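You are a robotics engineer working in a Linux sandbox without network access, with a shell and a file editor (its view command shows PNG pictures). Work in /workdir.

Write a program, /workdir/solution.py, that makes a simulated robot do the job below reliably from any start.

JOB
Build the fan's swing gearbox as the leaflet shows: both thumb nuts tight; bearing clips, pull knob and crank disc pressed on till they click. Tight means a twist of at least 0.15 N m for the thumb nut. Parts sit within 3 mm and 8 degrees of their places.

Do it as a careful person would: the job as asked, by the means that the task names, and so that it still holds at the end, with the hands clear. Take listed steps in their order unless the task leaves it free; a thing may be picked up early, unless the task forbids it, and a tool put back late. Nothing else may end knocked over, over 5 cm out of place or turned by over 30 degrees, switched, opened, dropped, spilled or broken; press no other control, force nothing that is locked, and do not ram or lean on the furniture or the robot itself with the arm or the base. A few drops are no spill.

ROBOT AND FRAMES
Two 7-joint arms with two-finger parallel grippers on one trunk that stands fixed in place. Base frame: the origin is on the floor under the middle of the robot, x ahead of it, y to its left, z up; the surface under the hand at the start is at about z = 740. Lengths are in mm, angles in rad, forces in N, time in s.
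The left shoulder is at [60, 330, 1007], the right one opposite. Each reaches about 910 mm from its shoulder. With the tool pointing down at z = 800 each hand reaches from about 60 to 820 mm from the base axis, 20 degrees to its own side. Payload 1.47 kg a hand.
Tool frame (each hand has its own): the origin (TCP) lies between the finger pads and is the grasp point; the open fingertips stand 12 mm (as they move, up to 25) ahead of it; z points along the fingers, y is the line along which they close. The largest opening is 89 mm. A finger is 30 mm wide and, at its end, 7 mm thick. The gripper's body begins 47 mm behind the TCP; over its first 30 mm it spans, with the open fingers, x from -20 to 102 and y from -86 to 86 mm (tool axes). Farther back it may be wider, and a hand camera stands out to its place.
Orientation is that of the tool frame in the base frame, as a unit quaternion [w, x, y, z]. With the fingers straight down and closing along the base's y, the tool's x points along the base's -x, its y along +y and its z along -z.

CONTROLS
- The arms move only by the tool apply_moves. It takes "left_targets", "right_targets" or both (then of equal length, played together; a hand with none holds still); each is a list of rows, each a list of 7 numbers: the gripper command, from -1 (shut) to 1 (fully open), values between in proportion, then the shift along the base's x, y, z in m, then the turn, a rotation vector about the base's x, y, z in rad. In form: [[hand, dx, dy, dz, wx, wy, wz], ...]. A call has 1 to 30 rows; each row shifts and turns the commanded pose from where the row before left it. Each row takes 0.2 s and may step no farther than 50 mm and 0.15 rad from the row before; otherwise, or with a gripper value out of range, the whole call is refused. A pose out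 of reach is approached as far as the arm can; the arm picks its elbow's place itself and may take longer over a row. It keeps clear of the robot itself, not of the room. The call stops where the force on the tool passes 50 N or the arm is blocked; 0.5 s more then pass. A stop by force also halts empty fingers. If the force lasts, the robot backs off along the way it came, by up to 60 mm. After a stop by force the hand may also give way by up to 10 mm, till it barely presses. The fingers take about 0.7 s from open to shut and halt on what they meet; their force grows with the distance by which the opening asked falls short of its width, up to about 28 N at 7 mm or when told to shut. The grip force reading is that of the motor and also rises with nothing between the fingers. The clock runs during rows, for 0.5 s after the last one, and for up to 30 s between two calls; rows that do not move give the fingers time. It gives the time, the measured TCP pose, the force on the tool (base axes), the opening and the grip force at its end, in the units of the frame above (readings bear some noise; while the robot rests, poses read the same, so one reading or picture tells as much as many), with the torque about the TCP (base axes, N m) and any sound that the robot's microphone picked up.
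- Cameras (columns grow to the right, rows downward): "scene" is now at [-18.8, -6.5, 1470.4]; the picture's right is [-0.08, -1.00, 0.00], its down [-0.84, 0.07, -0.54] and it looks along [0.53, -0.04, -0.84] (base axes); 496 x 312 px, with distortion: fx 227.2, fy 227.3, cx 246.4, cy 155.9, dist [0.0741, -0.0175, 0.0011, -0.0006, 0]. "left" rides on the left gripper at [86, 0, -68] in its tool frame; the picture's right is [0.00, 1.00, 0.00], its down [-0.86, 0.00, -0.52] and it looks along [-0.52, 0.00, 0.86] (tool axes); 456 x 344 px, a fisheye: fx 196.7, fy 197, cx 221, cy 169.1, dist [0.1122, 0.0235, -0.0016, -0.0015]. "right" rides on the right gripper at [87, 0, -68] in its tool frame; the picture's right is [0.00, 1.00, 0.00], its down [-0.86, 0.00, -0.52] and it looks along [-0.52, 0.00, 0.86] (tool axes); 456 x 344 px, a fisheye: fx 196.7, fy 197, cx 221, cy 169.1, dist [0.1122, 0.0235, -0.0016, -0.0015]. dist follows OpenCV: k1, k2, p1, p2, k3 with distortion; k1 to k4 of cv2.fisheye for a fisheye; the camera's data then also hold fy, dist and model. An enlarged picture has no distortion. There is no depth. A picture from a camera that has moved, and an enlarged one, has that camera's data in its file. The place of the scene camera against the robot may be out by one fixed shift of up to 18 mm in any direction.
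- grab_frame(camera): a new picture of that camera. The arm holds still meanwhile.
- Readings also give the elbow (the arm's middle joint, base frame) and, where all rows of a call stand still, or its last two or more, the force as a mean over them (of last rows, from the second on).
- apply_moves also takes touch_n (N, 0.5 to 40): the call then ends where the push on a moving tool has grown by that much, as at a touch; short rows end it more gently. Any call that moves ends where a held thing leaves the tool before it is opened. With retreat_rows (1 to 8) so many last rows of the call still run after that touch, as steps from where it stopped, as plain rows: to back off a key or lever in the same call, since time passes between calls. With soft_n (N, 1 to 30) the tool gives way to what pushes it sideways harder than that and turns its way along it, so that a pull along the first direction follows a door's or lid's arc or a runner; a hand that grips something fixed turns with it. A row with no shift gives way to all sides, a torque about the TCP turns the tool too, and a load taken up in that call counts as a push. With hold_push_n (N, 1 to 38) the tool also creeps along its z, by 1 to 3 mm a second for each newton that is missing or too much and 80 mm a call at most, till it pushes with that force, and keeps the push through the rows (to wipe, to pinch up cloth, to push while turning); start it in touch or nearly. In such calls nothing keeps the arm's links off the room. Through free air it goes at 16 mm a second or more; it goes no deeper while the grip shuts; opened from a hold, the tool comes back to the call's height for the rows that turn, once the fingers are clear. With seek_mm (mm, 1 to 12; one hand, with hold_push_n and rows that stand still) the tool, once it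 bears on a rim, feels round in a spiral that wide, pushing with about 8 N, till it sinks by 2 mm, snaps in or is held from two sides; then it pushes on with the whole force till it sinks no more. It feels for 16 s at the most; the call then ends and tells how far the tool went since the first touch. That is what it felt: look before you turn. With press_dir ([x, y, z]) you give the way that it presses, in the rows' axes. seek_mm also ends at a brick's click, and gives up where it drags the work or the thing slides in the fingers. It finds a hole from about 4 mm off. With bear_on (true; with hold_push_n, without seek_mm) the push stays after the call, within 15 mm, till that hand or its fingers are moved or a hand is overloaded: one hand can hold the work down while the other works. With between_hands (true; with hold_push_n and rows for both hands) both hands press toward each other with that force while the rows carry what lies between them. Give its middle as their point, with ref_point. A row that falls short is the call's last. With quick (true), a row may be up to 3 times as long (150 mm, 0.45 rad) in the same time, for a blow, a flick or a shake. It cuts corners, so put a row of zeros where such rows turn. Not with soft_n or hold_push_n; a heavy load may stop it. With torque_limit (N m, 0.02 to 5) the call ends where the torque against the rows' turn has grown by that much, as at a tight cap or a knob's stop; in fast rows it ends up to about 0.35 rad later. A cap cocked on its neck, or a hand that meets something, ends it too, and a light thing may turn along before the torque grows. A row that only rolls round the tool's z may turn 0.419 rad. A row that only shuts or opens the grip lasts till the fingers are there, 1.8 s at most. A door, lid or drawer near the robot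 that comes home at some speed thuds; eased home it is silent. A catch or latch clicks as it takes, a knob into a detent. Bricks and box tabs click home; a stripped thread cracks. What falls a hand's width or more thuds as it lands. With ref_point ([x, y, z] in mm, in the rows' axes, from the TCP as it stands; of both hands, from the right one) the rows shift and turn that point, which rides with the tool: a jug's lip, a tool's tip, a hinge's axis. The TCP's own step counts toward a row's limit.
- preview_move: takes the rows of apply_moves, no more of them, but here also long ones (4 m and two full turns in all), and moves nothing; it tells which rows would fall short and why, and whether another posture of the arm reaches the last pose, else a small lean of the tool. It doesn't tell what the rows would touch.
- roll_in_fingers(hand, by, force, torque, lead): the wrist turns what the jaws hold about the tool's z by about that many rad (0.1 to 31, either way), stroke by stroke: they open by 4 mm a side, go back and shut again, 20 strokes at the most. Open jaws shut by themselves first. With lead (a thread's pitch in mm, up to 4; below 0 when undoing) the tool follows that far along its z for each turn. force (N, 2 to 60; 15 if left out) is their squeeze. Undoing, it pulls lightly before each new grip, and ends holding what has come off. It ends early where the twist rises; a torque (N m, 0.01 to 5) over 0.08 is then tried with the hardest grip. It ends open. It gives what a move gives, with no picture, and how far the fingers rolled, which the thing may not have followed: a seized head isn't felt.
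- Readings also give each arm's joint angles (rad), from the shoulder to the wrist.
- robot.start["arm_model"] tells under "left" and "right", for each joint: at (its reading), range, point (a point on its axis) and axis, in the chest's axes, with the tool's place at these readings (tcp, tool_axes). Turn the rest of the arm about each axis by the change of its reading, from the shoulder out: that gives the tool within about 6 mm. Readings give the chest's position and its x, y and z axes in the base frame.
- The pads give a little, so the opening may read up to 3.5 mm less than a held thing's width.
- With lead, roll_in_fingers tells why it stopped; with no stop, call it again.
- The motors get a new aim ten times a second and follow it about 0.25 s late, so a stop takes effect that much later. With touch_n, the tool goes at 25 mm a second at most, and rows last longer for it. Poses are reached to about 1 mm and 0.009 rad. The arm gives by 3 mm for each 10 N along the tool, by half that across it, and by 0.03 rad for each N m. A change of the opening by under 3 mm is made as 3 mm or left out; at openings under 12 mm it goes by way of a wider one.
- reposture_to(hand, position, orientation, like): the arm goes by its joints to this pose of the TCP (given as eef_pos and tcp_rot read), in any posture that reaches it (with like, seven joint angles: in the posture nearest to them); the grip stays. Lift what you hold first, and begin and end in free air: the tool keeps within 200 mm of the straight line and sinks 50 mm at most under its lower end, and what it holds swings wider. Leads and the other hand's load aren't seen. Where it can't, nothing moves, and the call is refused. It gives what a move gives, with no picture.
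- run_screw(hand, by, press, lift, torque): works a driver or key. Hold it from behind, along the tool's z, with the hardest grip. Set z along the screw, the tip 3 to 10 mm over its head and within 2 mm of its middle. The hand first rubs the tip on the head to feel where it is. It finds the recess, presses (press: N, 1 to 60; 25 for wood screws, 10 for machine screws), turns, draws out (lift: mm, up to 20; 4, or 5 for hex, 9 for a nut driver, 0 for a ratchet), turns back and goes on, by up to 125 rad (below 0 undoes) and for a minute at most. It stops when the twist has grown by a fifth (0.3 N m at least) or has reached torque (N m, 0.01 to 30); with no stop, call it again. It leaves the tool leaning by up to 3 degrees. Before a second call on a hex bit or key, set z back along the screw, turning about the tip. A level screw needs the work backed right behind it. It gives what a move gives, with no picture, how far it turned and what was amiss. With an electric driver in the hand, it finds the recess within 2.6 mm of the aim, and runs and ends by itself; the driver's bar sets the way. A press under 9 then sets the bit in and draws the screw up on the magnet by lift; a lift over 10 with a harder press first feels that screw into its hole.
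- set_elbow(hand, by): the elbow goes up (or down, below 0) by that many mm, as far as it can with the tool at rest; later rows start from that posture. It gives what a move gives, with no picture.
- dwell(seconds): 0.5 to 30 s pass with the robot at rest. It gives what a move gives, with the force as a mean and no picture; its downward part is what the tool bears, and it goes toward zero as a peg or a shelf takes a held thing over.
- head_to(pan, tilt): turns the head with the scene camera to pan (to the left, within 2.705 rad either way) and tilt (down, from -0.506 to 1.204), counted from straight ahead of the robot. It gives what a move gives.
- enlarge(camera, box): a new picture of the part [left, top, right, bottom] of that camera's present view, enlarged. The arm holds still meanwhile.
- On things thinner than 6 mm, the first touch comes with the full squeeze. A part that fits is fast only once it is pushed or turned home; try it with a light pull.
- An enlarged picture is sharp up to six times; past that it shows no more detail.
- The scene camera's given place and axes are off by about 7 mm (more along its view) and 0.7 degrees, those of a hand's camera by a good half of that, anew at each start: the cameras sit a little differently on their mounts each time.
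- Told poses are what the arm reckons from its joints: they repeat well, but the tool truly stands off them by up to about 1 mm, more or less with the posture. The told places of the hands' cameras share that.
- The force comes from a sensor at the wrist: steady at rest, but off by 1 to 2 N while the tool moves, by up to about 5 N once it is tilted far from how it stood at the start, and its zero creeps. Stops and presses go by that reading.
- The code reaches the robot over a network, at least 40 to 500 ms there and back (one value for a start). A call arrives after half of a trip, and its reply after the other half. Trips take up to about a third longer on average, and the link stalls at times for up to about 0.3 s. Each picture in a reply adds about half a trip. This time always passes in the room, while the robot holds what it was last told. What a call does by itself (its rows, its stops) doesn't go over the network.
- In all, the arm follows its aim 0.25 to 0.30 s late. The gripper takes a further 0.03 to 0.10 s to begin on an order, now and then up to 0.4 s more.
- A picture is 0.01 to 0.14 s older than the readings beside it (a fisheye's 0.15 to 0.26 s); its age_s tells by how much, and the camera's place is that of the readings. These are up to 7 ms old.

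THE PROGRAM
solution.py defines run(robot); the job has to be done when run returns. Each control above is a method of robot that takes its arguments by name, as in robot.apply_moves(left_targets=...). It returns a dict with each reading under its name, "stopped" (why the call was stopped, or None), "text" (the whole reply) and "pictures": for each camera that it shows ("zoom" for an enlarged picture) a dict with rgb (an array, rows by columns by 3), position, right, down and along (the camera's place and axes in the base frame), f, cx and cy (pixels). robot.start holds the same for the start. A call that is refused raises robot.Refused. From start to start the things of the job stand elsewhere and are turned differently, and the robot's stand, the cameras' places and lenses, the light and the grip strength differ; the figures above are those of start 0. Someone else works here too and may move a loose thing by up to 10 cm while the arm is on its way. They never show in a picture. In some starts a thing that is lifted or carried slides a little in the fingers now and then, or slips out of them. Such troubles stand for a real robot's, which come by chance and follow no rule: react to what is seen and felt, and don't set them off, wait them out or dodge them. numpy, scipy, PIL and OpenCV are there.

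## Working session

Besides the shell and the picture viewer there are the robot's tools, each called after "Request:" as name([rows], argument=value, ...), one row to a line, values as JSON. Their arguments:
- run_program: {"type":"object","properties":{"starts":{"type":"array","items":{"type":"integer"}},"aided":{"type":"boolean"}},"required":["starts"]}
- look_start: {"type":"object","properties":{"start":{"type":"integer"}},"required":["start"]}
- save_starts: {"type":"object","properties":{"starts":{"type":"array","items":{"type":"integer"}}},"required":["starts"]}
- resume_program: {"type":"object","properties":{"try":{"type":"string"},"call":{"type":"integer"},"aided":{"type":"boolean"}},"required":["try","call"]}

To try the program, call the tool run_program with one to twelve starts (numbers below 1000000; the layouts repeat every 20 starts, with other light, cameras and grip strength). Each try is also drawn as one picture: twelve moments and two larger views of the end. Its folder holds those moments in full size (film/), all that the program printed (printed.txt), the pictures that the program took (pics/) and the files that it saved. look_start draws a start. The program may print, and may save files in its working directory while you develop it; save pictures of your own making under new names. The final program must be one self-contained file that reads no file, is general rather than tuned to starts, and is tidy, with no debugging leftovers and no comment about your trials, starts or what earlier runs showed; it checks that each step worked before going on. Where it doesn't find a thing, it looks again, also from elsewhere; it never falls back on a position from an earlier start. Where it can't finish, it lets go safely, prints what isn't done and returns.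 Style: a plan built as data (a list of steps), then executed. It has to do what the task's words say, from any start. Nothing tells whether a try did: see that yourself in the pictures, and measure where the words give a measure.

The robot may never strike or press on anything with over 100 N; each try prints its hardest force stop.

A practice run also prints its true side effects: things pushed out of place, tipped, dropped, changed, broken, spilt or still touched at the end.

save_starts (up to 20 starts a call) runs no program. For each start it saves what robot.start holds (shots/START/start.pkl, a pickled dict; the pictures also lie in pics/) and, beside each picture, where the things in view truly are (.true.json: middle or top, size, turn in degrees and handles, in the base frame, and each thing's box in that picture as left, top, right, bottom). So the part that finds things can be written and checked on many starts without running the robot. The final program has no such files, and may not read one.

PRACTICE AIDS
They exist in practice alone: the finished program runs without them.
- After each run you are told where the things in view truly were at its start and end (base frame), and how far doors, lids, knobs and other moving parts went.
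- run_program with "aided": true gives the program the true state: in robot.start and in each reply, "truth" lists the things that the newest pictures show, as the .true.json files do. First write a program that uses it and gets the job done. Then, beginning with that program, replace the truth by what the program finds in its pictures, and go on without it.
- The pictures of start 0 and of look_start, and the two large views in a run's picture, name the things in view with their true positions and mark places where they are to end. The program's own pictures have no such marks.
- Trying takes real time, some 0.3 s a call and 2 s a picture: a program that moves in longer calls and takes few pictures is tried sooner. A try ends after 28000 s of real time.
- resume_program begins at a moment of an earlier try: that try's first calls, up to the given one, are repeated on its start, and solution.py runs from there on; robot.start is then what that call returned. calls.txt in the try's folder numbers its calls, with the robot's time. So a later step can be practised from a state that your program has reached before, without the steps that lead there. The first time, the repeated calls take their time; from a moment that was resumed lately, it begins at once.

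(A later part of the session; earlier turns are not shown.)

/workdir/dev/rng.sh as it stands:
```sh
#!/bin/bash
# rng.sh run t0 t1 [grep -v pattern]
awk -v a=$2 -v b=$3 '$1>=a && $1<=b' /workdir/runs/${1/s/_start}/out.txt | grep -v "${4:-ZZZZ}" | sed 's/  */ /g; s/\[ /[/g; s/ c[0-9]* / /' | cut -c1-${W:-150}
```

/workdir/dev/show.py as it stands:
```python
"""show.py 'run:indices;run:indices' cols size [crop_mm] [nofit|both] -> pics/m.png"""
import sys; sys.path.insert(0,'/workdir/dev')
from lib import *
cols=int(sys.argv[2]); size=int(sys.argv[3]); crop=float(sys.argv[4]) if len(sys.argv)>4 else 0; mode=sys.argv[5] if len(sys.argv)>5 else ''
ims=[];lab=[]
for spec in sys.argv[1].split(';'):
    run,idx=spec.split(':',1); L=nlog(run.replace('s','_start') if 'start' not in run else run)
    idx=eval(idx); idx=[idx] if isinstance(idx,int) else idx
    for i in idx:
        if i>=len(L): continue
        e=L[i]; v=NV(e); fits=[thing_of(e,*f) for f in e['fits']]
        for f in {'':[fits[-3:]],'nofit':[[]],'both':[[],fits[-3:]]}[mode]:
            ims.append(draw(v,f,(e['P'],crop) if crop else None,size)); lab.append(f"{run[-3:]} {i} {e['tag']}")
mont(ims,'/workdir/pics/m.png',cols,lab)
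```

View /workdir/pics/m.png

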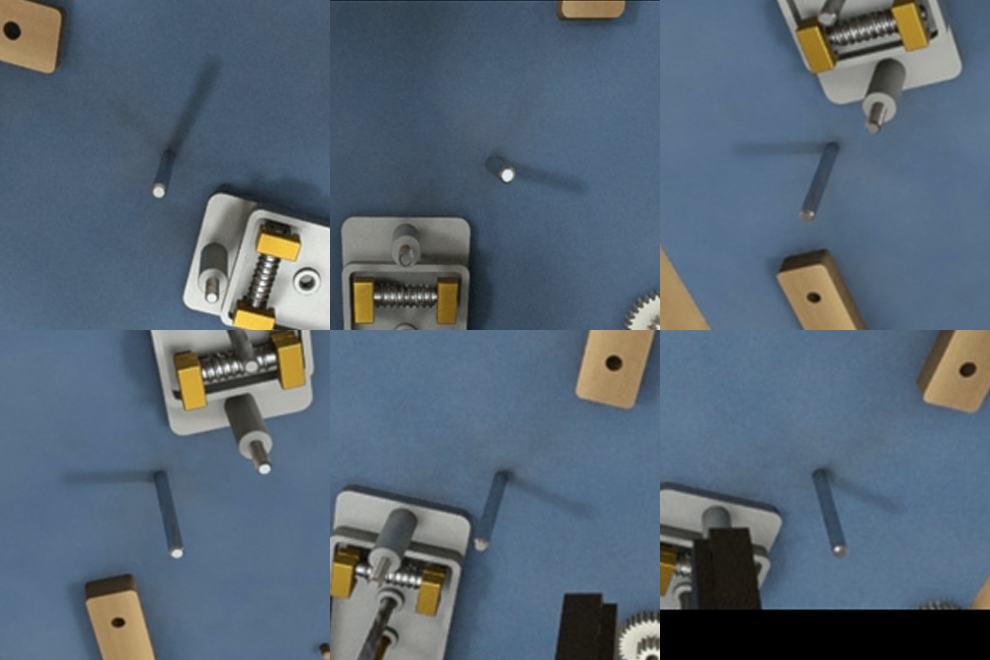

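```bash
cd /workdir && cat src/e_vision.py
```

```text
# ---------------------------------------------------------------- seeing

@dataclass(eq=False)
class Thing:
    """A part, or anything else that has a shape, where it was last seen."""
    kind: Kind
    pose: np.ndarray

    @property
    def middle(self):
        return carry(self.pose, self.kind.shape.middle)

    @property
    def points(self):
        return carry(self.pose, self.kind.shape.points)

    @property
    def lowest(self):
        return self.points[:, 2].min()

    @property
    def afloat(self):
        """The height of its lowest point over the board or the table, whichever is nearer."""
        return min((self.lowest - z for z in (TABLE_Z, BOARD_Z)), key=abs)

    def moved(self, by):
        return Thing(self.kind, by @ self.pose)

    def turned(self, by):
        """The thing turned about its middle."""
        return self.moved(with_point_at(by, self.middle, self.middle))

    def set_at(self, place):
        """The thing with its middle over a place, and its lowest point level with it."""
        return self.moved(shift(place - np.r_[self.middle[:2], self.lowest]))

    def distance(self, points, limit):
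        return self.kind.shape.distance(carry(inverse(self.pose), points), limit)

    def hides(self, points, eye):
        back = inverse(self.pose)
        return self.kind.shape.hides(carry(back, points), carry(back, eye))


BOARD_BLUE = np.array([0.79, 1.0, 1.23])
FAINT_EDGE = 0.03
TOOTH_BLUR = 1.1


def ramp(values, zero, one):
    return np.clip((values - zero) / (one - zero), 0, 1)


def likeness(rgb, colour):
    """How well each pixel fits a colour, from 0 to 1."""
    red, green, blue = np.moveaxis(np.log(rgb + 6), -1, 0)
    warmth, lime, light = red - blue, green - (red + blue) / 2, rgb[..., 1]
    neutral = ramp(warmth, -0.26, -0.12) * ramp(warmth, 0.44, 0.3) * ramp(np.abs(lime), 0.2, 0.1)
    yellow = ramp(lime, 0.11, 0.2) * ramp(warmth, 0.1, 0.4)
    return {
        "blue": lambda: ramp(warmth, -0.1, -0.22) * ramp(light, 20, 40),
        "green": lambda: ramp(lime - 0.4 * np.maximum(warmth, 0), 0.12, 0.3),
        "red": lambda: ramp(lime, -0.05, -0.18) * ramp(warmth, 0.1, 0.4),
        "yellow": lambda: yellow,
        "brass": lambda: np.maximum(yellow, 0.7 * ramp(light, 225, 250)),
        "white": lambda: neutral * ramp(light, 40, 110),
        "grey": lambda: neutral * ramp(light, 25, 55),
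        "black": lambda: np.maximum(neutral * ramp(light, 150, 100), ramp(light, 45, 25)),
    }[colour]()


def sample(image, pixels):
    """The image's values at a two-dimensional array of pixel positions; zero outside."""
    return cv2.remap(image, pixels.astype(np.float32), None, cv2.INTER_LINEAR)


def edge_tensor(rgb, blur):
    """For each pixel its squared relative contrast, as a vector at twice the gradient's angle and as a number."""
    smooth = cv2.GaussianBlur(rgb, (0, 0), blur)
    dx, dy = cv2.Sobel(smooth, -1, 1, 0), cv2.Sobel(smooth, -1, 0, 1)
    xx, xy, yy = [cv2.transform(product, np.ones((1, 3))) for product in (dx * dx, dx * dy, dy * dy)]
    light = cv2.GaussianBlur(smooth[..., 1], (0, 0), 3 * blur) + 50
    return np.dstack([xx - yy, 2 * xy, xx + yy]) * ((blur ** 2 + 1) / 64 / light[..., None] ** 2)


def doubled(normals):
    return np.c_[normals[:, 0] ** 2 - normals[:, 1] ** 2, 2 * normals[:, 0] * normals[:, 1]]


def camera_pose(picture):
    return shift(picture["position"]) @ turn(rotvec(np.column_stack([picture[k] for k in ("right", "down", "along")])))


class View:
    """A picture without distortion, the pose of the camera that took it, and the things that may block its sight."""

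    def __init__(self, picture, correction=np.eye(4), gains=1.0, screens=()):
        self.rgb = (picture["rgb"] * gains).astype(np.float32)
        self.focal = picture["f"]
        self.centre = np.array([picture["cx"], picture["cy"]])
        self.size = np.array(self.rgb.shape[1::-1])
        self.pose = camera_pose(picture) @ correction
        self.eye = self.pose[:3, 3]
        self.screens = list(screens)
        self.emphasis = (1, 1)
        self.heeded = np.ones(self.rgb.shape[:2], np.float32)
        self.maps = {}

    def project(self, points):
        local = (points - self.eye) @ self.pose[:3, :3]
        return self.centre + self.focal * local[..., :2] / np.maximum(local[..., 2:], 1)

    def on_level(self, pixels, z):
        """Where the rays of pixels come to a height."""
        rays = (pixels - self.centre) / self.focal @ self.pose[:3, :2].T + self.pose[:3, 2]
        return self.eye + rays * (z - self.eye[2]) / np.minimum(rays[..., 2:], -1e-3)

    def scale(self, point):
        """Pixels for each mm at a point."""
        return self.focal / max((point - self.eye) @ self.pose[:3, 2], 30)

    def shows(self, points, margin=3):
        pixels = self.project(points)
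        return ((pixels > margin) & (pixels < self.size - margin)).all(-1)

    def map(self, function, argument):
        """A function of the whole picture, worked out once."""
        if (function, argument) not in self.maps:
            self.maps[function, argument] = function(self.rgb, argument)
        return self.maps[function, argument]

    def features(self, colour, zoom):
        """The picture shrunk by zoom, as edge directions and likeness to a colour."""
        smooth = cv2.GaussianBlur(np.dstack([self.rgb, self.map(likeness, colour), self.heeded]), (0, 0), 0.45 / zoom)
        small = cv2.warpAffine(smooth, np.eye(2, 3) * zoom, (self.size * zoom).astype(int).tolist())
        tensor = edge_tensor(small[..., :3], 0.6)
        directions = tensor[..., :2] / (tensor[..., 2:] + (2 * FAINT_EDGE) ** 2)
        return np.dstack([directions * small[..., 4:] ** 4, small[..., 3]])

    def disregard(self, thing):
        """Keeps the edges and the colour of a pale thing that is known from being taken for those of another."""
        outline = Outline(self, thing)
        half = outline.normals[:, ::-1] * [-1, 1] * outline.lengths[:, None] * outline.scale / 2
        ends = np.round(np.stack([outline.pixels - half, outline.pixels + half], 1)).astype(np.int32)
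        cv2.polylines(self.heeded, ends, False, 0, 1 + int(1.6 * outline.scale))
        for colour in ("grey", "white"):
            self.maps[likeness, colour] = likeness(self.rgb, colour) * self.heeded * (1 - self.silhouette(thing))

    def silhouette(self, thing):
        body = np.zeros(self.size[::-1], np.uint8)
        for hull in thing.kind.shape.hulls:
            corners = np.clip(self.project(carry(thing.pose, hull)), -2000, 2000)
            cv2.fillConvexPoly(body, cv2.convexHull(np.round(corners).astype(np.int32)), 1)
        return body


class Outline:
    """Those edges of a thing that a view should show. On the silhouette the normals point outward."""

    def __init__(self, view, thing):
        self.view = view
        self.colour = thing.kind.colour
        self.scale = view.scale(thing.middle)
        rows = thing.kind.shape.edges(carry(inverse(thing.pose), view.eye))
        points = carry(thing.pose, rows[:, :3])
        keep = np.flatnonzero(view.shows(points) & (sample(view.heeded, view.project(points)[None])[0] > 0.5))
        for screen in [thing] + view.screens:
            keep = keep[~screen.hides(points[keep], view.eye)]
        self.points, self.soft = points[keep], rows[keep, 6] > 0
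        self.pixels = view.project(self.points)
        along = view.project(self.points + 0.1 * rows[keep, 3:6] @ thing.pose[:3, :3].T) - self.pixels
        self.normals = unit(along[:, ::-1] * [-1, 1])
        self.lengths = 10 * norm(along) / self.scale * norm(self.normals * view.emphasis)
        self.outer = np.zeros(len(keep), bool)
        if len(keep):
            sides = np.outer(1.6 + 0.7 * self.scale * self.soft, [-1, 1])
            before, behind = self.across(view.silhouette(thing), sides).T
            self.normals[behind > before] *= -1
            self.outer = behind != before

    def across(self, image, steps):
        return sample(image, self.pixels[:, None] + self.normals[:, None] * steps[..., None])

    def edges(self, reach):
        """The edges met along each normal within a reach in mm: their offsets, their strengths from 0 to 1,
        and how far the part's colour ends at them."""
        stride = max(0.7, reach * self.scale / 25)
        steps = np.arange(-int(reach * self.scale / stride) - 3, int(reach * self.scale / stride) + 4) * stride
        tensor = self.across(self.view.map(edge_tensor, 1), steps)
        if self.soft.any():
            blurred = self.view.map(edge_tensor, max(1, round(TOOTH_BLUR * self.scale)))
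            tensor[self.soft] = self.across(blurred, steps)[self.soft]
        along_normal = (tensor[..., :2] * doubled(self.normals)[:, None]).sum(2)
        contrast = np.sqrt(np.maximum(along_normal - 0.3 * tensor[..., 2], 0))
        before, at, after = contrast[:, :-2], contrast[:, 1:-1], contrast[:, 2:]
        peak = (at > before) & (at >= after)
        offsets = steps[1:-1] + peak * stride / 2 * (after - before) / np.maximum(2 * at - before - after, 1e-9)
        apart = 1 + self.scale * (0.5 + 0.7 * self.soft[:, None])
        colour = self.view.map(likeness, self.colour)
        inside, outside = [self.across(colour, offsets + side * apart) for side in (-1, 1)]
        return offsets / self.scale, peak * at ** 2 / (at ** 2 + FAINT_EDGE ** 2), inside - outside

    def slack(self):
        """How far an edge may lie off its stroke, in mm."""
        return (0.2 + 0.7 / self.scale + 0.4 * self.soft)[:, None]


def evidence(thing, views):
    """The share of the thing's edges that the views show, that of its silhouette's colour, and the edges' length."""
    sums = np.array([0, 5.0, 0, 5.0])
    for outline in (Outline(view, thing) for view in views):
        if len(outline.points):
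            offsets, strengths, contrast = outline.edges(1.5)
            met = (strengths * np.exp(-0.5 * (offsets / outline.slack()) ** 2)).max(1)
            rim = outline.lengths * outline.outer
            sums += met @ outline.lengths, outline.lengths.sum(), contrast[:, offsets.shape[1] // 2] @ rim, rim.sum()
    return sums[0] / sums[1], sums[2] / sums[3], sums[1]


def refine(thing, views, spread, reach, axes=np.eye(4)):
    """The thing moved so that its outline lies on the edges found within reach (mm) of it.

    spread is how far it may be expected to shift along the three axes, and to turn about them.
    """
    frame = with_point_at(axes, 0 * X, thing.middle)
    local = inverse(frame) @ thing.pose
    moved = np.zeros(6)
    for span in sorted({reach, max(reach / 2, 1), 1}, reverse=True):
        rows = []
        for outline in (Outline(view, thing) for view in views):
            if len(outline.points):
                moves = outline.view.project(outline.points + 0.01 * frame[:3, :3].T[:, None]) - outline.pixels
                slopes = (moves * outline.normals).sum(2).T / (0.01 * outline.scale)
                slopes = np.c_[slopes, np.cross(carry(inverse(frame), outline.points), slopes)] * spread
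                offsets, strengths, contrast = outline.edges(span + 0.3)
                strengths[outline.outer] *= 0.4 + 2 * np.maximum(contrast[outline.outer], 0)
                rows.append((slopes, offsets, strengths, outline.slack(), outline.lengths[:, None]))
        step = np.zeros(6)
        for blur in span * np.geomspace(0.5, 0.1, 5):
            matrix, pull = np.eye(6), -moved
            for slopes, offsets, strengths, slack, lengths in rows:
                misses = offsets - (slopes @ step)[:, None]
                shares = strengths * np.exp(-0.5 * misses ** 2 / (blur ** 2 + 0.6 * slack ** 2))
                shares *= 0.5 * lengths / ((shares.sum(1, keepdims=True) + 0.2) * slack ** 2)
                matrix += slopes.T * shares.sum(1) @ slopes
                pull += slopes.T @ (shares * offsets).sum(1)
            step = np.linalg.solve(matrix, pull)
        moved += step
        frame = frame @ shift((step * spread)[:3]) @ turn((step * spread)[3:])
        thing = Thing(thing.kind, frame @ local)
    return thing


def stencil(outline, zoom):
    """Weights for the edge directions and the colour along an outline in its view shrunk by zoom, and their corner."""
    pixels = outline.pixels * zoom
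    corner = np.floor(pixels.min(0)) - 3
    weights = np.zeros((*(pixels.max(0) - corner + 4).astype(int)[::-1], 3), np.float32)

    def add(layers, side, values):
        columns, rows = np.round(pixels - corner + side * outline.normals).astype(int).T
        np.add.at(weights[..., layers], (rows, columns), values)
    add(slice(2), 0, doubled(outline.normals) * outline.lengths[:, None])
    add(2, -1.6, outline.lengths * outline.outer)
    add(2, 1.6, -outline.lengths * outline.outer)
    return weights, corner


def search(kind, views, poses, offsets, grain):
    """Scores each pose at the best of the offsets. Gives (score, thing) pairs, the best first."""
    middle = Thing(kind, poses[0]).middle
    layers = []
    for view in views:
        zoom = min(1.0, 1 / (grain * view.scale(middle)))
        shifts = np.round((view.project(middle + offsets) - view.project(middle)) * zoom).astype(int)
        layers.append((view, zoom, view.features(kind.colour, zoom), shifts.min(0), shifts - shifts.min(0)))
    found = []
    for pose in poses:
        total, length = np.zeros(len(offsets)), 20
        for view, zoom, features, first, shifts in layers:
            outline = Outline(view, Thing(kind, pose))
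            if len(outline.points):
                weights, corner = stencil(outline, zoom)
                size = (weights.shape[1::-1] + shifts.max(0)).tolist()
                window = cv2.warpAffine(features, np.c_[np.eye(2), -corner - first], size, flags=cv2.INTER_NEAREST)
                total += cv2.matchTemplate(window, weights, cv2.TM_CCORR)[shifts[:, 1], shifts[:, 0]]
                length += outline.lengths.sum()
        found.append((total.max() / length ** 0.5, Thing(kind, shift(offsets[total.argmax()]) @ pose)))
    return sorted(found, key=lambda pair: -pair[0])


@lru_cache(maxsize=None)
def stances(kind, leaning):
    """The ways a part can be turned when it lies flat, or, if leaning, at all."""
    slender = np.median(np.ptp(kind.shape.box, axis=0)) < 0.5 * kind.shape.reach
    spacing = (12 if slender else 26) * DEG if leaning else min(18 * DEG, 4.5 / kind.shape.reach ** 0.9)
    ups = list(kind.ups)
    if leaning:
        ups += list(unit(grid((3, 3, 3), 1) + 1e-3)) + list(carry(turn(Y * spacing), Z) @ SPINS[:, :3, :3])
    kept = np.zeros((0, 4, 4))
    for up, yaw in itertools.product(ups, np.linspace(0, 2 * np.pi, 2 * int(np.pi / spacing), endpoint=False)):
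        pose = turn(Z * yaw) @ swing(up, Z)
        if (kind.misfit(kept, pose) > 0.9 * spacing).all():
            kept = np.r_[kept, [pose]]
    return kept


def highest_scoring(pairs):
    return max(pairs, key=lambda pair: pair[0], default=(0, None))


def merit(thing, views):
    """How well the views bear a thing out: the more edges the better, where it is there at all."""
    edges, colour, length = evidence(thing, views)
    return (edges + 0.5 * colour - 0.4) * length ** 0.5


def borne_out(thing, views, strictness=1.0):
    edges, colour, length = evidence(thing, views)
    plain_by_edges = edges > 0.62 * strictness and edges * length > 5 * thing.kind.shape.reach
    return (length > max(1.3 * thing.kind.shape.reach, 22) and (colour > 0.25 * strictness or plain_by_edges)
            and edges + 0.5 * colour > thing.kind.least_clarity * strictness)


def explained(thing, views, others):
    """Whether a fit mostly covers what known things of its colour already account for."""
    twins = [other for other in others if other.kind.colour == thing.kind.colour]
    return all(np.count_nonzero(body * sum(map(view.silhouette, twins))) > 0.5 * body.sum()
               for view in views for body in [view.silhouette(thing)])


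def grounded(thing, views, give):
    """The thing fitted again, its foot on the board or the table if it is that low; give is how far it may tip."""
    ray = thing.middle - views[0].eye
    low = thing.afloat < 4.5
    start = thing.moved(shift(-ray / ray[2] * thing.afloat * low))
    return refine(start, views, [2, 2, 0.02 if low else 2, give, give, 0.1], 1 + 2 * thing.kind.grain)


def settled(thing, views):
    """The ways to take a fit, each with its likelihood: as leaning, and as lying flat if it nearly does."""
    up = max((thing.pose[:3, :3] @ same[:3, :3] @ up for same in thing.kind.symmetries for up in thing.kind.ups),
             key=lambda axis: axis[2])
    if angle_between(up, Z) * thing.kind.shape.reach > 2:
        yield 0.85 - 0.08 * (thing.kind.lean(thing.pose) > 100 * DEG), squared_up(grounded(thing, views, 0.1))
    if angle_between(up, Z) < 13 * DEG:
        flat = grounded(thing.turned(swing(up, Z)), views, 0)
        if not 0.5 < abs(flat.afloat) < 4:
            yield 1 - 0.05 * (flat.kind.lean(flat.pose) > 0.1) - 0.08 * (flat.afloat > 1), flat


def squared_up(thing):
    """A round part turned about its own axis so that its x or z axis points up as far as it can."""
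    axis = thing.kind.round_about
    if axis is None or abs(thing.pose[2, :3] @ axis) > 0.9999:
        return thing
    up = thing.pose[2, :3]
    return Thing(thing.kind, thing.pose @ turn(Z * heading(up) if axis[2] else Y * np.arctan2(up[0], up[2])))


def lookalikes(thing):
    """Poses in which a part looks much the same: tipped a little about its top or its lower half, or spun."""
    upmost = np.abs(thing.pose[2, :3]).argmax()
    up = thing.pose[:3, upmost] * np.sign(thing.pose[2, upmost])
    top, low = thing.middle + np.outer([0.5, -0.2], up) * np.ptp(thing.kind.shape.box[:, upmost])
    turns = [(way * angle, pivot) for way in SPINS[::3, :3, 0] for angle in (0.08, 0.2) for pivot in (top, low)]
    turns += [(up * angle, top) for angle in np.arange(0, 360, 8) * DEG if thing.kind.round_about is None]
    return [thing.moved(with_point_at(turn(vector), pivot, pivot)) for vector, pivot in turns]


def locate(kind, views, place, radius, highest, possible, slopes=()):
    """The best possible fit of a loose part near a place, with its score.

    highest is how high its foot may be, and slopes are turns by which it is likely to be tipped there.
    """
    best = {}

    def try_from(starts, reach=3 * kind.grain):
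        for start in starts:
            free = squared_up(refine(start, views, [3, 3, 3, 0.2, 0.2, 0.2], reach))
            for odds, fit in [*settled(free, views), *settled(start, views)]:
                sort = odds < 0.86, round(kind.lean(fit.pose) / (90 * DEG) - 0.15)
                if possible(fit):
                    best[sort] = highest_scoring([best.get(sort, (0, None)), (odds * merit(fit, views), fit)])
        return highest_scoring(best.values())

    level = (TABLE_Z + highest) / 2
    small = kind.shape.reach < 40
    score, thing = 0, None
    level_stances = stances(kind, False)
    rounds = [level_stances, level_stances]
    if small:
        rounds += [stances(kind, True), [slope @ stance for slope in slopes for stance in level_stances]]
    for number, turns in enumerate(filter(len, rounds)):
        centre, span = (thing.middle, radius / 2) if number == 1 and thing else (place, radius)
        offsets = grid((span, span, highest - level + 2), 1.2 * kind.grain)
        poses = [Thing(kind, stance).set_at(np.r_[centre[:2], level]).pose for stance in turns]
        ranked = [start for _, start in search(kind, views, poses, offsets, kind.grain)]
        score, thing = try_from([*itertools.islice(filter(possible, ranked), 4)]
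                                + [start for start in ranked if start.pose[2, 2] > 0.7][:3])
    tried = []
    for sort in list(best) * 3 if small else ():
        if best[sort][0] > max(0.65 * score, 3) and best[sort][1] not in tried:
            tried.append(best[sort][1])
            score, thing = try_from(sorted(lookalikes(tried[-1]), key=lambda start: -merit(start, views))[:4], 1.5)
    return score, thing


def track(thing, views, radius, spread=(2, 2, 0, 0, 0, 0.1)):
    """A thing found again where it was or, if that fits clearly better, after a slide of up to radius."""
    stayed = refine(thing, views, spread, 2)
    grain = thing.kind.grain
    start = search(thing.kind, views, [thing.pose], grid((radius, radius, 0), grain / 1.5), grain)[0][1]
    if norm(start.middle - stayed.middle) < grain + 0.5:
        return stayed
    slid = refine(start, views, spread, 2.5 * grain)
    return slid if 0.82 * merit(slid, views) > merit(stayed, views) else stayed


def turned_to_pin(thing, views):
    """The crank disc turned to where the views show its pin, if that is clearly elsewhere; other parts as they are."""
    if thing.kind is not CRANK:
        return thing
    poses = [thing.pose @ turn(Z * angle) for angle in np.arange(-60, 61) * DEG]
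    scores = np.array([evidence(Thing(CRANK_PIN, pose), views)[0] for pose in poses])
    return Thing(CRANK, poses[scores.argmax()]) if scores.max() > max(scores[60] + 0.15, 0.42) else thing


def in_fingers(held, view, pads):
    """A held part fitted as it was or, if that fits clearly better, after a slide and a turn between the pads.

    One view cannot tell how far away a small part is, so the fit only moves it across the line of sight.
    """
    kind = held.kind
    view.emphasis = (0.15, 1)
    ray = (held.middle - view.eye) @ pads[:3, :3]
    axes = pads @ turn(Y * np.arctan2(ray[0], ray[2]))
    stayed = refine(held, [view], [0.5, 0.1, 0, 0, 0.002, 0], 1.5, axes)
    poses = [pads @ turn(Y * pitch) @ inverse(pads) @ held.pose for pitch in np.arange(-30, 31, 3) * DEG]
    poses = [held.pose] + [pose for pose in poses if kind.misfit(pose, held.pose) > DEG]
    offsets = np.outer(np.linspace(-1.5, 1.5, 7), pads[:3, 2])
    ranked = sorted((pair for slide in range(-3, 13, 3)
                     for pair in search(kind, [view], shift(pads[:3, 2] * slide) @ poses, offsets, kind.grain)),
                    key=lambda pair: -pair[0])
    slid = [refine(start, [view], [1, 0.1, kind is COVER, 0, 0.05, 0], 1.5, axes) for _, start in ranked[:5]]
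    best = max([stayed] + slid, key=lambda fit: evidence(fit, [view])[0] + 0.17 * (fit is stayed))
    view.emphasis = (1, 1)
    return turned_to_pin(best, [view])
```

```bash
cd /workdir && W=200 dev/rng.sh 040s304 1380 1750 'track review' | head -90
```

```text
1380 v189 feel TOUCH part [-27.5 1.1 31.4] low 4.4 miss [-0.5 0.5 4.9] F [-0.5 0.1 0.2]
1382 v189 feel TOUCH part [-27.4 1.4 31.2] low 4.2 miss [0.4 -0.1 4.5] F [-0.4 0.2 0.3]
1385 v189 feel TOUCH part [-27.5 1.4 31.3] low 4.3 miss [0.1 0.1 5. ] F [-0.2 0.5 0.3]
1387 v189 feel TOUCH part [-27.5 1.6 31.2] low 4.2 miss [0.2 -0.1 4.7] F [-0.3 0.3 0.3]
1390 v189 feel TOUCH part [-27.4 1.5 31.1] low 4.1 miss [-0.1 -0.2 4.6] F [-0.1 0.2 0.1]
1400 v191 track measure gearbox at [535.4 -2. 774.8] lean 0 yaw -90.3 err ? ev [0.38 0.33 2507.29] moved [-0.24 -0.86 0.38]
1400 v191 track measure gearbox at [535.4 -1.9 776.3] lean 0 yaw -90.2 err ? ev [0.39 0.32 2536.44] moved [-0.24 -0.76 0.37]
1400 v191 MEASURE long steel axle True miss [-0.7 -0.5 0.6] ang 0.4 ev [0.38 0.12 169.11] err [4. 8.2 17.8]
1400 v191 STEP put in the second steel axle real 2749 cpu 294
1400 v191 grasp long steel axle 0.63 left w6 o20 pitch -0 tip [0. 0. 36.5] tool [613.7 258.5 809.1] yaw -138 tilt 0 0.1s
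1412 v192 track glance long steel axle at [611. 257.6 775. ] lean 0 yaw -138.1 err [-1. -1.4 0. ] ev [0.7 0.4 59.63] moved [-2.78 -0.89 0. ]
1416 v192 feel free tips [-259.3 74.8 58.7] miss [0.3 -0.6 0.2] F [-0.3 0.4 -0.1]
1416 v193 track glance long steel axle at [613.3 258.9 775. ] lean 0 yaw -138.1 err [1.3 -0.1 0. ] ev [0.76 0.49 91.28] moved [2.39 1.37 0. ]
1418 v193 feel free tips [-260.7 76.8 36.1] miss [-0. -0.4 -0.1] F [-0.5 0.6 -0.5]
1419 v193 opening 6.1 asked 0 N 26.8
1424 v194 load [0.8 -0. 0.7] pitch -0.0 [0.59 0.49 70.14] err [2.1 -0.1 -0.7]
1424 v194 goal [535.3 -28.2 812.8] yaw -90 tilt 0 lean 0 0.0s
1429 v194 set_elbow left aim [535. -97.3 879.3] yaw -90 tilt -0 is [539.1 -77.2 879.1] yaw -93 tilt -0 [3.06 -1.27 -1.6 1.36 -1.28 1.6 2.79] q7 2.32
1431 v194 set_elbow left aim [535. -97.3 879.3] yaw -90 tilt -0 is [539.5 -76.5 879.6] yaw -93 tilt -0 [3.06 -1.27 -1.6 1.35 -1.27 1.6 2.79] q7 2.32
1433 v194 set_elbow left aim [535. -97.3 879.3] yaw -90 tilt -0 is [539.5 -76.5 879.6] yaw -93 tilt -0 [3.06 -1.27 -1.6 1.35 -1.27 1.6 2.79] q7 2.32
1435 v194 set_elbow left aim [535. -97.3 879.3] yaw -90 tilt -0 is [539.5 -76.5 879.6] yaw -93 tilt -0 [3.06 -1.27 -1.6 1.35 -1.27 1.6 2.79] q7 2.32
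1437 v194 reposture_to left aim [380. 280. 1060.] yaw -157 tilt -0 is [540.9 -74.9 889.2] yaw -112 tilt -0 [3.06 -1.23 -1.63 1.34 -1.23 1.59 2.44] q7 0.56
1437 v194 PRINT Trying to put in the second steel axle: it found no way there; nothing moved.
1439 v194 set_elbow left aim [380. 280. 1060.] yaw -157 tilt -0 is [540.7 -74.9 889.1] yaw -112 tilt -0 [3.06 -1.23 -1.63 1.34 -1.23 1.59 2.44] q7 0.56
1452 v195 goal [443.5 257.7 790.6] yaw 45 tilt 48 lean 48 0.1s
1458 v195 HEARD heard: thud
1458 v195 STOPPED apply_moves stopped in row 17 (left hand): the held thing left the tool; the commanded pose is now the measured one
1458 v195 PRINT Trying to make a fresh start: the long steel axle slipped from the fingers.
1476 v200 locate long steel axle at [600.9 174.2 750.9] lean 90 yaw 90.0 err [130.9 -2.8 -0.1] ev [0.51 0.04 179.9 ] merit 1.6 no 1.5s
1484 v202 locate long steel axle at [602.8 228.8 768. ] lean 50 yaw 84.9 err [132.8 51.8 17. ] ev [0.46 0. 227.92] merit 0.7 no 1.6s
1495 v204 locate long steel axle at [601.5 246.8 750.9] lean 90 yaw 89.6 err [131.5 69.8 -0.1] ev [0.7 0.02 149.84] merit 3.5 no 3.1s
1504 v206 locate long steel axle at [467.5 171.5 750.9] lean 90 yaw -238.3 err [-2.5 -5.5 -0.1] ev [0.47 0.5 263.08] merit 5.0 OK 4.3s
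1504 v206 grasp long steel axle 8.19 left w6 o20 pitch 60 tip [4.5 0. 36.7] tool [455.9 190.2 776.8] yaw -58 tilt -30 3.3s
1504 v206 grasp long steel axle none 0.0s
1522 v207 track glance long steel axle at [467.9 175.7 750.9] lean 90 yaw -58.2 err [-2.1 -1.3 -0.1] ev [0.59 0.43 142.38] moved [0.37 4.22 0. ]
1528 v207 feel free tips [-186.6 -74.9 17. ] miss [0.3 0.5 0.3] F [-0.3 0.2 -0.1]
1528 v208 track glance long steel axle at [467. 177.6 750.9] lean 90 yaw -57.8 err [-3. 0.6 -0.1] ev [0.53 0.58 87.19] moved [-0.87 1.91 0. ]
1530 v208 feel free tips [-188.8 -75.5 7.3] miss [0.7 0.8 0.1] F [-0.3 0.2 -0.2]
1532 v208 opening 6.1 asked 0 N 27.1
1535 v209 load [0.7 -0. 0.6] pitch 0.0 [0.52 0.32 61.21] err [-2. 1. 0.2]
1535 v209 goal [509.4 -28. 799.1] yaw 179 tilt 60 lean 0 0.0s
1543 v210 track glance gearbox at [535.6 -2.8 776.1] lean 0 yaw -90.4 err ? ev [0.51 0.73 2096.5 ] moved [-0.88 0.08 -0.23]
1548 v211 load [0.3 -0.1 0.3] pitch 0.0 [0.61 0.36 65.61] err [-2.7 -0.2 -2.5]
1553 v211 feel free part [25.7 -0.1 41.2] low 14.2 miss [-0. -0.3 -0.4] F [-0.1 0.4 -0.2]
1553 v212 track glance gearbox at [535.2 -2.7 776. ] lean 0 yaw -90.1 err ? ev [0.42 0.46 1971.12] moved [-0.42 0.05 -0.03]
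1553 v213 load [-0. -0. -0.] pitch 0.0 [0.6 0.03 65.52] err [-3.7 -1.5 -2. ]
1558 v213 feel TOUCH part [25.6 -0.2 34.7] low 7.7 miss [-0.2 -0.3 8.3] F [-0.4 0.3 1. ]
1568 v213 RUBBED part [26.3 -1. 34.3] low 7.3 [-0.5 -0.2 3.1]
1569 v213 feel TOUCH part [26.1 -1. 34.2] low 7.2 miss [-0.8 -0.5 8.8] F [-0.9 0.6 2.2]
1572 v213 feel TOUCH part [25.3 -0.4 33.3] low 6.3 miss [1.1 -0.1 6.7] F [-0.4 0.4 -0.1]
1575 v213 feel free part [24.3 -0.9 26.5] low -0.5 miss [-0.4 0.9 -0. ] F [0. 0.4 -0.2]
1588 v215 track measure gearbox at [536.2 -1.8 774.4] lean 0 yaw -90.4 err ? ev [0.46 0.55 2745.94] moved [0.61 0.95 -1.65]
1588 v215 track measure gearbox at [536.1 -2. 774.2] lean 0 yaw -90.4 err ? ev [0.47 0.56 2844.58] moved [0.53 0.82 -1.83]
1588 v215 MEASURE long steel axle False miss [0.7 -0.5 -2.7] ang 1.8 ev [0.73 0.21 165.38] err [-1.5 -2. -4.8]
1588 v215 PRINT Trying to put in the second steel axle: the long steel axle is not in its seat.
1592 v215 set_elbow left aim [582.1 -28. 1010.4] yaw 180 tilt -0 is [579.9 -27.3 984.7] yaw 180 tilt 0 [3.06 -1.09 -1.61 1.13 -1.11 1.73 1.07] q7 0.60
1594 v215 set_elbow left aim [582.1 -28. 1010.4] yaw 180 tilt -0 is [580. -27.2 986.3] yaw -180 tilt 0 [3.06 -1.09 -1.61 1.12 -1.11 1.74 1.07] q7 0.60
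1596 v215 set_elbow left aim [582.1 -28. 1010.4] yaw 180 tilt -0 is [581.2 -26.3 988.4] yaw -180 tilt 0 [3.06 -1.08 -1.61 1.11 -1.11 1.74 1.07] q7 0.60
1598 v215 set_elbow left aim [582.1 -28. 1010.4] yaw 180 tilt -0 is [581.1 -26.4 989.4] yaw -180 tilt 0 [3.06 -1.08 -1.61 1.11 -1.11 1.74 1.07] q7 0.60
1600 v215 reposture_to left aim [380. 280. 1060.] yaw 156 tilt -0 is [581. -25.7 992.5] yaw 177 tilt 0 [3.06 -1.06 -1.64 1.11 -1.07 1.72 1.01] q7 -0.25
1619 v218 locate long steel axle at [603.6 179.8 758. ] lean 90 yaw -89.8 err [72.6 163.8 -2. ] ev [0.54 0.01 203.16] merit 1.8 no 2.1s
1635 v222 locate long steel axle at [604. 250.8 758.8] lean 90 yaw -269.9 err [73. 234.8 -1.2] ev [0.54 0.03 207.95] merit 1.9 no 1.5s
1645 v224 locate long steel axle at [568.6 -28.7 749. ] lean 88 yaw -89.9 err [31.6 -2.7 -28. ] ev [0.49 0. 173.99] merit 1.0 no 1.6s
1671 v231 locate long steel axle at [603.9 250.9 758.5] lean 90 yaw -269.9 err [72.9 234.9 -1.5] ev [0.53 0.02 207.95] merit 1.8 no 1.6s
1745 v248 locate gear cover at [561.5 -320.9 761.4] lean 0 yaw 84.1 err [0.5 0.1 0.4] ev [0.88 0.92 1239.31] merit 33.1 OK 3.6s
```

```bash
cd /workdir && grep -n "hand_eye\|STEP\|PRINT\|set_elbow\|reposture\|STOPPED\|measure gearbox" runs/040_start304/out.txt | sed 's/  */ /g; s/\[ /[/g; s/ c[0-9]* / /' | awk -F: '{$1="";print}' | awk '$1<1400' | cut -c1-190
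```

```text
  64 v8 hand_eye [-2.27 -1.4 1.27] [10.02 3.36 7.15] [537.86 -0.48 747.43] 0.2
  110 v14 hand_eye [-2.08 3.31 0.32] [1.84 -5.18 -4.99] [537.48 0.37 748.17] 0.08
  433 v61 STEP lay the worm in its bearings real 952 cpu 142
  486 v70 track measure gearbox at [537.6 -0.4 773.9] lean 0 yaw -89.9 err ? ev [0.7 0.88 2826.82] moved [0.47 -0.53 -0.42]
  486 v70 track measure gearbox at [537.6 -0.4 773.9] lean 0 yaw -89.9 err ? ev [0.67 0.88 3072.08] moved [0.47 -0.52 -0.41]
  486 v70 STEP put on the first bearing clip real 1038 cpu 145
  545 v79 track measure gearbox at [539. 0.1 774.9] lean 0 yaw -90.1 err ? ev [0.64 0.78 2559.07] moved [0.71 0.66 0.16]
  545 v79 track measure gearbox at [539. 0.1 774.9] lean 0 yaw -90.0 err ? ev [0.67 0.78 2561.01] moved [0.72 0.66 0.19]
  545 v79 STEP press the first bearing clip home real 1133 cpu 149
  573 v81 STEP put on the second bearing clip real 1189 cpu 150
  639 v90 track measure gearbox at [539.2 -0.2 774.9] lean 0 yaw -90.3 err ? ev [0.59 0.5 2552.4 ] moved [-0.04 0.25 0.55]
  639 v90 track measure gearbox at [539.2 -0.3 774.9] lean 0 yaw -90.2 err ? ev [0.6 0.5 2567.3] moved [-0.04 0.23 0.56]
  639 v90 PRINT Trying to put on the second bearing clip  the bearing clip is not in its seat.
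  722 v102 track measure gearbox at [538.9 -0.2 775. ] lean 0 yaw -90.1 err ? ev [0.57 0.49 2552.59] moved [-0.44 0.4 0.61]
  722 v102 track measure gearbox at [538.9 -0.2 775. ] lean 0 yaw -90.1 err ? ev [0.61 0.5 2569.4 ] moved [-0.44 0.4 0.64]
  722 v102 STEP press the second bearing clip home real 1483 cpu 171
  745 v104 STEP put in the brass axle real 1529 cpu 172
  774 v107 STOPPED apply_moves stopped in row 12 (left hand)  the held thing left the tool; the commanded pose is now the measured one
  774 v107 PRINT Trying to put in the brass axle  the short brass axle slipped from the fingers.
 1051 v160 PRINT Trying to put in the brass axle  there is no way to grip the short brass axle.
 1145 v168 STOPPED apply_moves stopped in row 14 (right hand)  the held thing left the tool; the commanded pose is now the measured one
 1145 v168 PRINT Trying to put in the brass axle  the short brass axle slipped from the fingers.
 1256 v182 track measure gearbox at [537.9 0.4 774.4] lean 0 yaw -90.2 err ? ev [0.74 0.98 2620.3 ] moved [0.12 0.13 -0.01]
 1256 v182 track measure gearbox at [537.9 0.4 774.4] lean 0 yaw -90.2 err ? ev [0.77 0.98 2663.45] moved [0.12 0.13 -0.02]
 1256 v182 STEP put in the first steel axle real 2439 cpu 290
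```

```bash
cd /workdir && W=200 dev/rng.sh 040s304 0 112; grep -h hand_eye runs/0{36,37,39,40}_*/out.txt | awk '{print $NF}' | sort -n | uniq -c | tr '\n' ';'; python3 dev/show.py '040s304:3,4,5,6,7,8' 3 400
```

```text
 0 v-1 cwd /workdir/runs/040_start304
 24 v1 loose_fit work board at [500. 3.7 739.3] lean 1 yaw 0.4 err ? ev [0.7 0.8 3105.93] 1.3s
 24 v1 level_fit leaflet at [785.5 -41.7 866.9] lean 1 yaw 5.7 err ? ev [0.64 0.38 1861.03] 0.6s
 24 v2 level_fit gear case at [533.8 4. 769.7] lean 1 yaw -89.5 err ? ev [0.55 0.66 2155.45] 10.6s
 34 v3 loose_fit gear case at [539.5 -2.8 776.9] lean 1 yaw -89.7 err ? ev [0.77 0.99 1881.93] 5.8s
 42 v4 loose_fit gear case at [539.1 -0.9 776.6] lean 1 yaw -89.7 err ? ev [0.79 0.99 1936. ] 3.0s
 48 v5 loose_fit gear case at [540.7 -1.4 777.6] lean 1 yaw -89.6 err ? ev [0.72 0.78 2110.87] 1.2s
 54 v6 loose_fit gear case at [536.5 -2.8 776.6] lean 0 yaw -89.7 err ? ev [0.69 0.82 2111.88] 2.6s
 59 v7 loose_fit gear case at [534.8 -0.6 776. ] lean 1 yaw -89.6 err ? ev [0.69 0.84 2099.98] 1.1s
 64 v8 loose_fit gear case at [535.9 1.8 775.5] lean 1 yaw -89.8 err ? ev [0.81 0.99 1869.33] 4.1s
 64 v8 hand_eye [-2.27 -1.4 1.27] [10.02 3.36 7.15] [537.86 -0.48 747.43] 0.2
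 82 v9 loose_fit gear case at [534.3 -2.7 773.5] lean 0 yaw -90.0 err ? ev [0.76 0.99 1873.74] 3.7s
 88 v10 loose_fit gear case at [534.3 -1.3 772.3] lean 0 yaw -89.8 err ? ev [0.72 0.89 2008.38] 2.5s
 94 v11 loose_fit gear case at [533.3 0.8 773.7] lean 0 yaw -90.1 err ? ev [0.72 0.8 2105.9 ] 1.3s
 100 v12 loose_fit gear case at [538.4 -3.6 773.6] lean 1 yaw -89.9 err ? ev [0.67 0.88 2099.29] 1.2s
 105 v13 loose_fit gear case at [541.3 -1. 773.2] lean 0 yaw -90.0 err ? ev [0.64 0.84 2116.52] 1.6s
 110 v14 loose_fit gear case at [540.7 3. 773.5] lean 0 yaw -90.0 err ? ev [0.76 0.98 1903.69] 2.2s
 110 v14 hand_eye [-2.08 3.31 0.32] [1.84 -5.18 -4.99] [537.48 0.37 748.17] 0.08
      1 0.05;      6 0.06;     11 0.07;     15 0.08;     13 0.09;     18 0.1;     14 0.11;      5 0.12;      8 0.13;      4 0.14;      1 0.2;
```

View /workdir/pics/m.png

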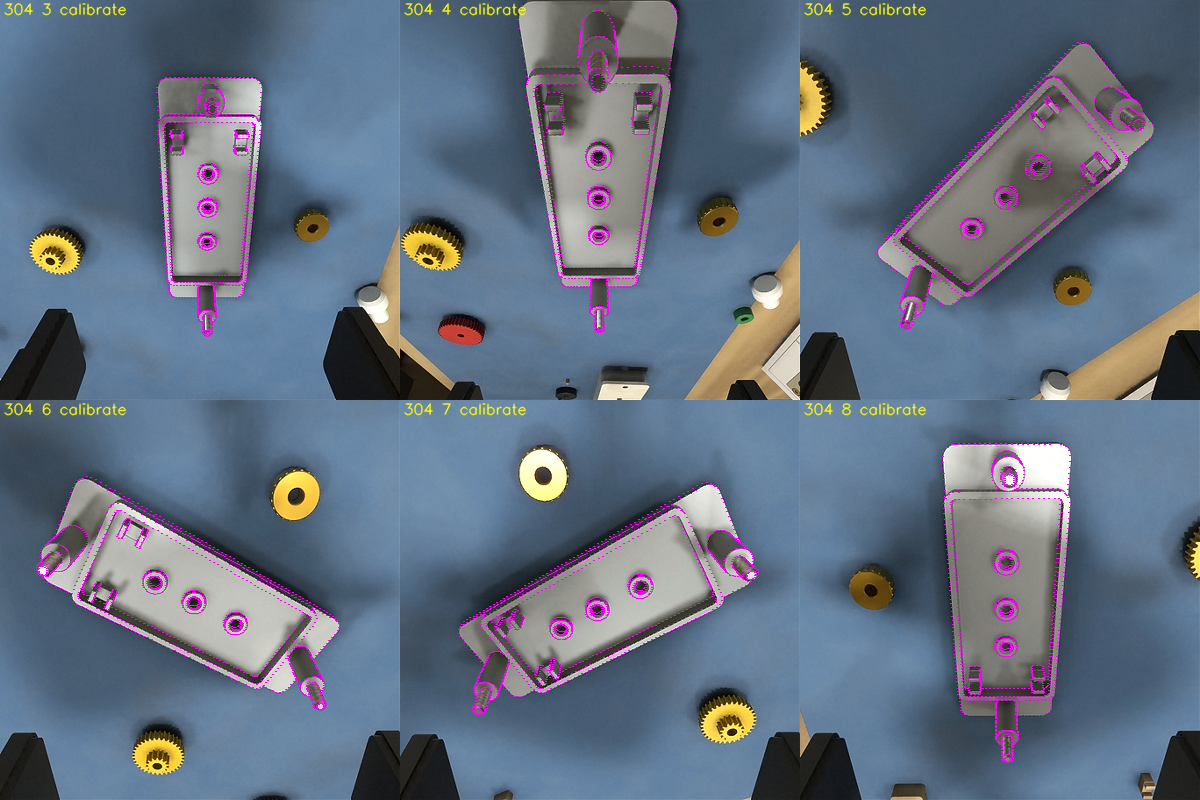

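```bash
cd /workdir && ls runs/040_start304 runs/040_start304/film; head -5 runs/040_start304/calls.txt | cut -c1-300; cat runs/040_start304/printed.txt | tail -20 | cut -c1-400; grep -h "set_elbow\|reposture" runs/0{36,37,39,40}_*/out.txt | sed 's/  */ /g; s/\[ /[/g' | awk '{print}' | cut -c1-200 | awk 'NR%3==1' | head -60
```

```text
runs/040_start304:
calls.txt
film
film.png
log.pkl
out.txt
pics
printed.txt
solution.py

runs/040_start304/film:
00_0s.png
01_54s.png
02_110s.png
03_182s.png
04_356s.png
05_559s.png
06_924s.png
07_1140s.png
08_1403s.png
09_1739s.png
10_2160s.png
11_2613s.png
1 6.7 s apply_moves
2 9.0 s apply_moves
3 10.1 s apply_moves
4 11.5 s apply_moves
5 18.2 s apply_moves
1855 c874 v253 set_elbow right aim [654.2 16.7 858.4] yaw 88 tilt -28 is [647. 13.5 858.5] yaw 86 tilt -16 [-2.65 -1.32 2.42 0.34 1.08 1.78 1.99] q7 -2.90
1864 c880 v253 set_elbow right aim [654.2 16.7 858.4] yaw 88 tilt -28 is [644.8 12.3 857.1] yaw 86 tilt -18 [-2.74 -1.25 2.97 0.43 0.6 1.69 2.04] q7 -2.90
1879 c886 v253 set_elbow right aim [654.2 16.7 858.4] yaw 88 tilt -28 is [646.9 13. 858.5] yaw 86 tilt -17 [0.3 1.25 0.35 0.45 0.1 1.64 2.13] q7 -2.90
1968 c915 v260 set_elbow right aim [653.9 16.6 858.4] yaw -92 tilt 28 is [646.5 13. 858.5] yaw -94 tilt 17 [0.33 1.29 0.27 0.35 0.18 1.68 -1.02] q7 -2.90
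1975 c921 v260 set_elbow right aim [653.9 16.6 858.4] yaw -92 tilt 28 is [645. 12.2 858. ] yaw -94 tilt 18 [0.29 1.26 0.32 0.44 0.16 1.65 -1.01] q7 -2.90
1994 c928 v260 set_elbow right aim [653.9 16.6 858.4] yaw -92 tilt 28 is [645.7 12. 857.7] yaw -94 tilt 18 [0.28 1.28 0.43 0.41 0.06 1.66 -0.99] q7 -2.90
2046 c953 v264 set_elbow left aim [655.4 31.6 858.6] yaw 88 tilt 32 is [654.6 31.7 859.1] yaw 91 tilt 21 [0.21 1.26 0.35 0.44 0.15 1.7 -1.12] q7 -2.90
2053 c959 v264 set_elbow left aim [655.4 31.6 858.6] yaw 88 tilt 32 is [651.5 33.6 858.1] yaw 90 tilt 22 [0.19 1.28 0.41 0.42 0.14 1.72 -1.1 ] q7 -2.90
2073 c966 v264 set_elbow left aim [655.4 31.6 858.6] yaw 88 tilt 32 is [653.3 32.5 859.8] yaw 90 tilt 21 [0.13 1.3 0.75 0.45 -0.21 1.7 -1.03] q7 -2.90
2154 c995 v270 set_elbow right aim [654.3 17.2 858.4] yaw 88 tilt -28 is [646.7 12.8 857.9] yaw 86 tilt -17 [0.27 1.29 0.54 0.39 -0.07 1.66 2.18] q7 -2.90
2161 c1001 v270 set_elbow right aim [654.3 17.2 858.4] yaw 88 tilt -28 is [644.6 12.4 857.7] yaw 86 tilt -18 [0.25 1.28 0.55 0.43 -0.05 1.65 2.18] q7 -2.90
2174 c1007 v270 set_elbow right aim [654.3 17.2 858.4] yaw 88 tilt -28 is [647.6 12.6 858.8] yaw 86 tilt -16 [0.32 1.28 0.33 0.38 0.11 1.67 2.14] q7 -2.90
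2262 c1035 v277 set_elbow right aim [654. 17. 858.4] yaw -92 tilt 28 is [646.1 13. 859.1] yaw -94 tilt 17 [0.28 1.24 0.39 0.47 0.08 1.63 -1. ] q7 -2.90
2269 c1041 v277 set_elbow right aim [654. 17. 858.4] yaw -92 tilt 28 is [643.7 11.2 857.6] yaw -94 tilt 18 [0.28 1.28 0.4 0.41 0.09 1.67 -1. ] q7 -2.90
2288 c1048 v277 set_elbow right aim [654. 17. 858.4] yaw -92 tilt 28 is [644.5 11.8 856.7] yaw -94 tilt 17 [0.29 1.26 0.38 0.43 0.09 1.65 -1. ] q7 -2.90
2339 c1072 v281 set_elbow left aim [655. 29.6 858.6] yaw 88 tilt 32 is [654.2 30.4 858.1] yaw 90 tilt 21 [0.17 1.29 0.61 0.43 -0.08 1.7 -1.06] q7 -2.90
2346 c1078 v281 set_elbow left aim [655. 29.6 858.6] yaw 88 tilt 32 is [651.4 30.8 858.4] yaw 91 tilt 23 [0.14 1.28 0.61 0.48 -0.04 1.69 -1.06] q7 -2.90
2366 c1085 v281 set_elbow left aim [655. 29.6 858.6] yaw 88 tilt 32 is [653.3 30.2 859.7] yaw 90 tilt 21 [0.13 1.31 0.78 0.45 -0.23 1.7 -1.02] q7 -2.90
 444 c194 v70 set_elbow left aim [598. 346.1 840.5] yaw 2 tilt -0 is [595.1 341.6 841.1] yaw 8 tilt 0 [-3.05 -0.37 3.02 1.94 0.06 0.84 -3.06] q7 -2.78
 450 c200 v70 set_elbow left aim [598. 346.1 840.5] yaw 2 tilt -0 is [596.7 340.1 840.9] yaw 6 tilt -0 [-3.04 -0.37 3.02 1.94 0.03 0.83 -3.07] q7 -2.78
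 608 c295 v89 set_elbow left aim [477. 179.9 840.4] yaw -19 tilt -0 is [477.6 170.7 839.9] yaw -17 tilt -0 [-2.67 -0.12 3.04 2.3 -0.01 0.72 -3.07] q7 -2.74
 613 c301 v89 reposture_to left aim [380. 280. 1060.] yaw -17 tilt -0 is [474.3 172.9 849.7] yaw -17 tilt -0 [-2.66 -0.09 3.03 2.31 -0.01 0.75 -3.07] q7 2.74
2056 c922 v231 set_elbow left aim [514.4 -98.1 853. ] yaw 90 tilt -0 is [514.2 -90.9 852.8] yaw 90 tilt 0 [3.06 -1.33 -1.59 1.43 -1.33 1.58 -0.22] q7 -0.84
1429 c699 v194 set_elbow left aim [535. -97.3 879.3] yaw -90 tilt -0 is [539.1 -77.2 879.1] yaw -93 tilt -0 [3.06 -1.27 -1.6 1.36 -1.28 1.6 2.79] q7 2.32
1435 c705 v194 set_elbow left aim [535. -97.3 879.3] yaw -90 tilt -0 is [539.5 -76.5 879.6] yaw -93 tilt -0 [3.06 -1.27 -1.6 1.35 -1.27 1.6 2.79] q7 2.32
1592 c787 v215 set_elbow left aim [582.1 -28. 1010.4] yaw 180 tilt -0 is [579.9 -27.3 984.7] yaw 180 tilt 0 [3.06 -1.09 -1.61 1.13 -1.11 1.73 1.07] q7 0.60
1598 c793 v215 set_elbow left aim [582.1 -28. 1010.4] yaw 180 tilt -0 is [581.1 -26.4 989.4] yaw -180 tilt 0 [3.06 -1.08 -1.61 1.11 -1.11 1.74 1.07] q7 0.60
```

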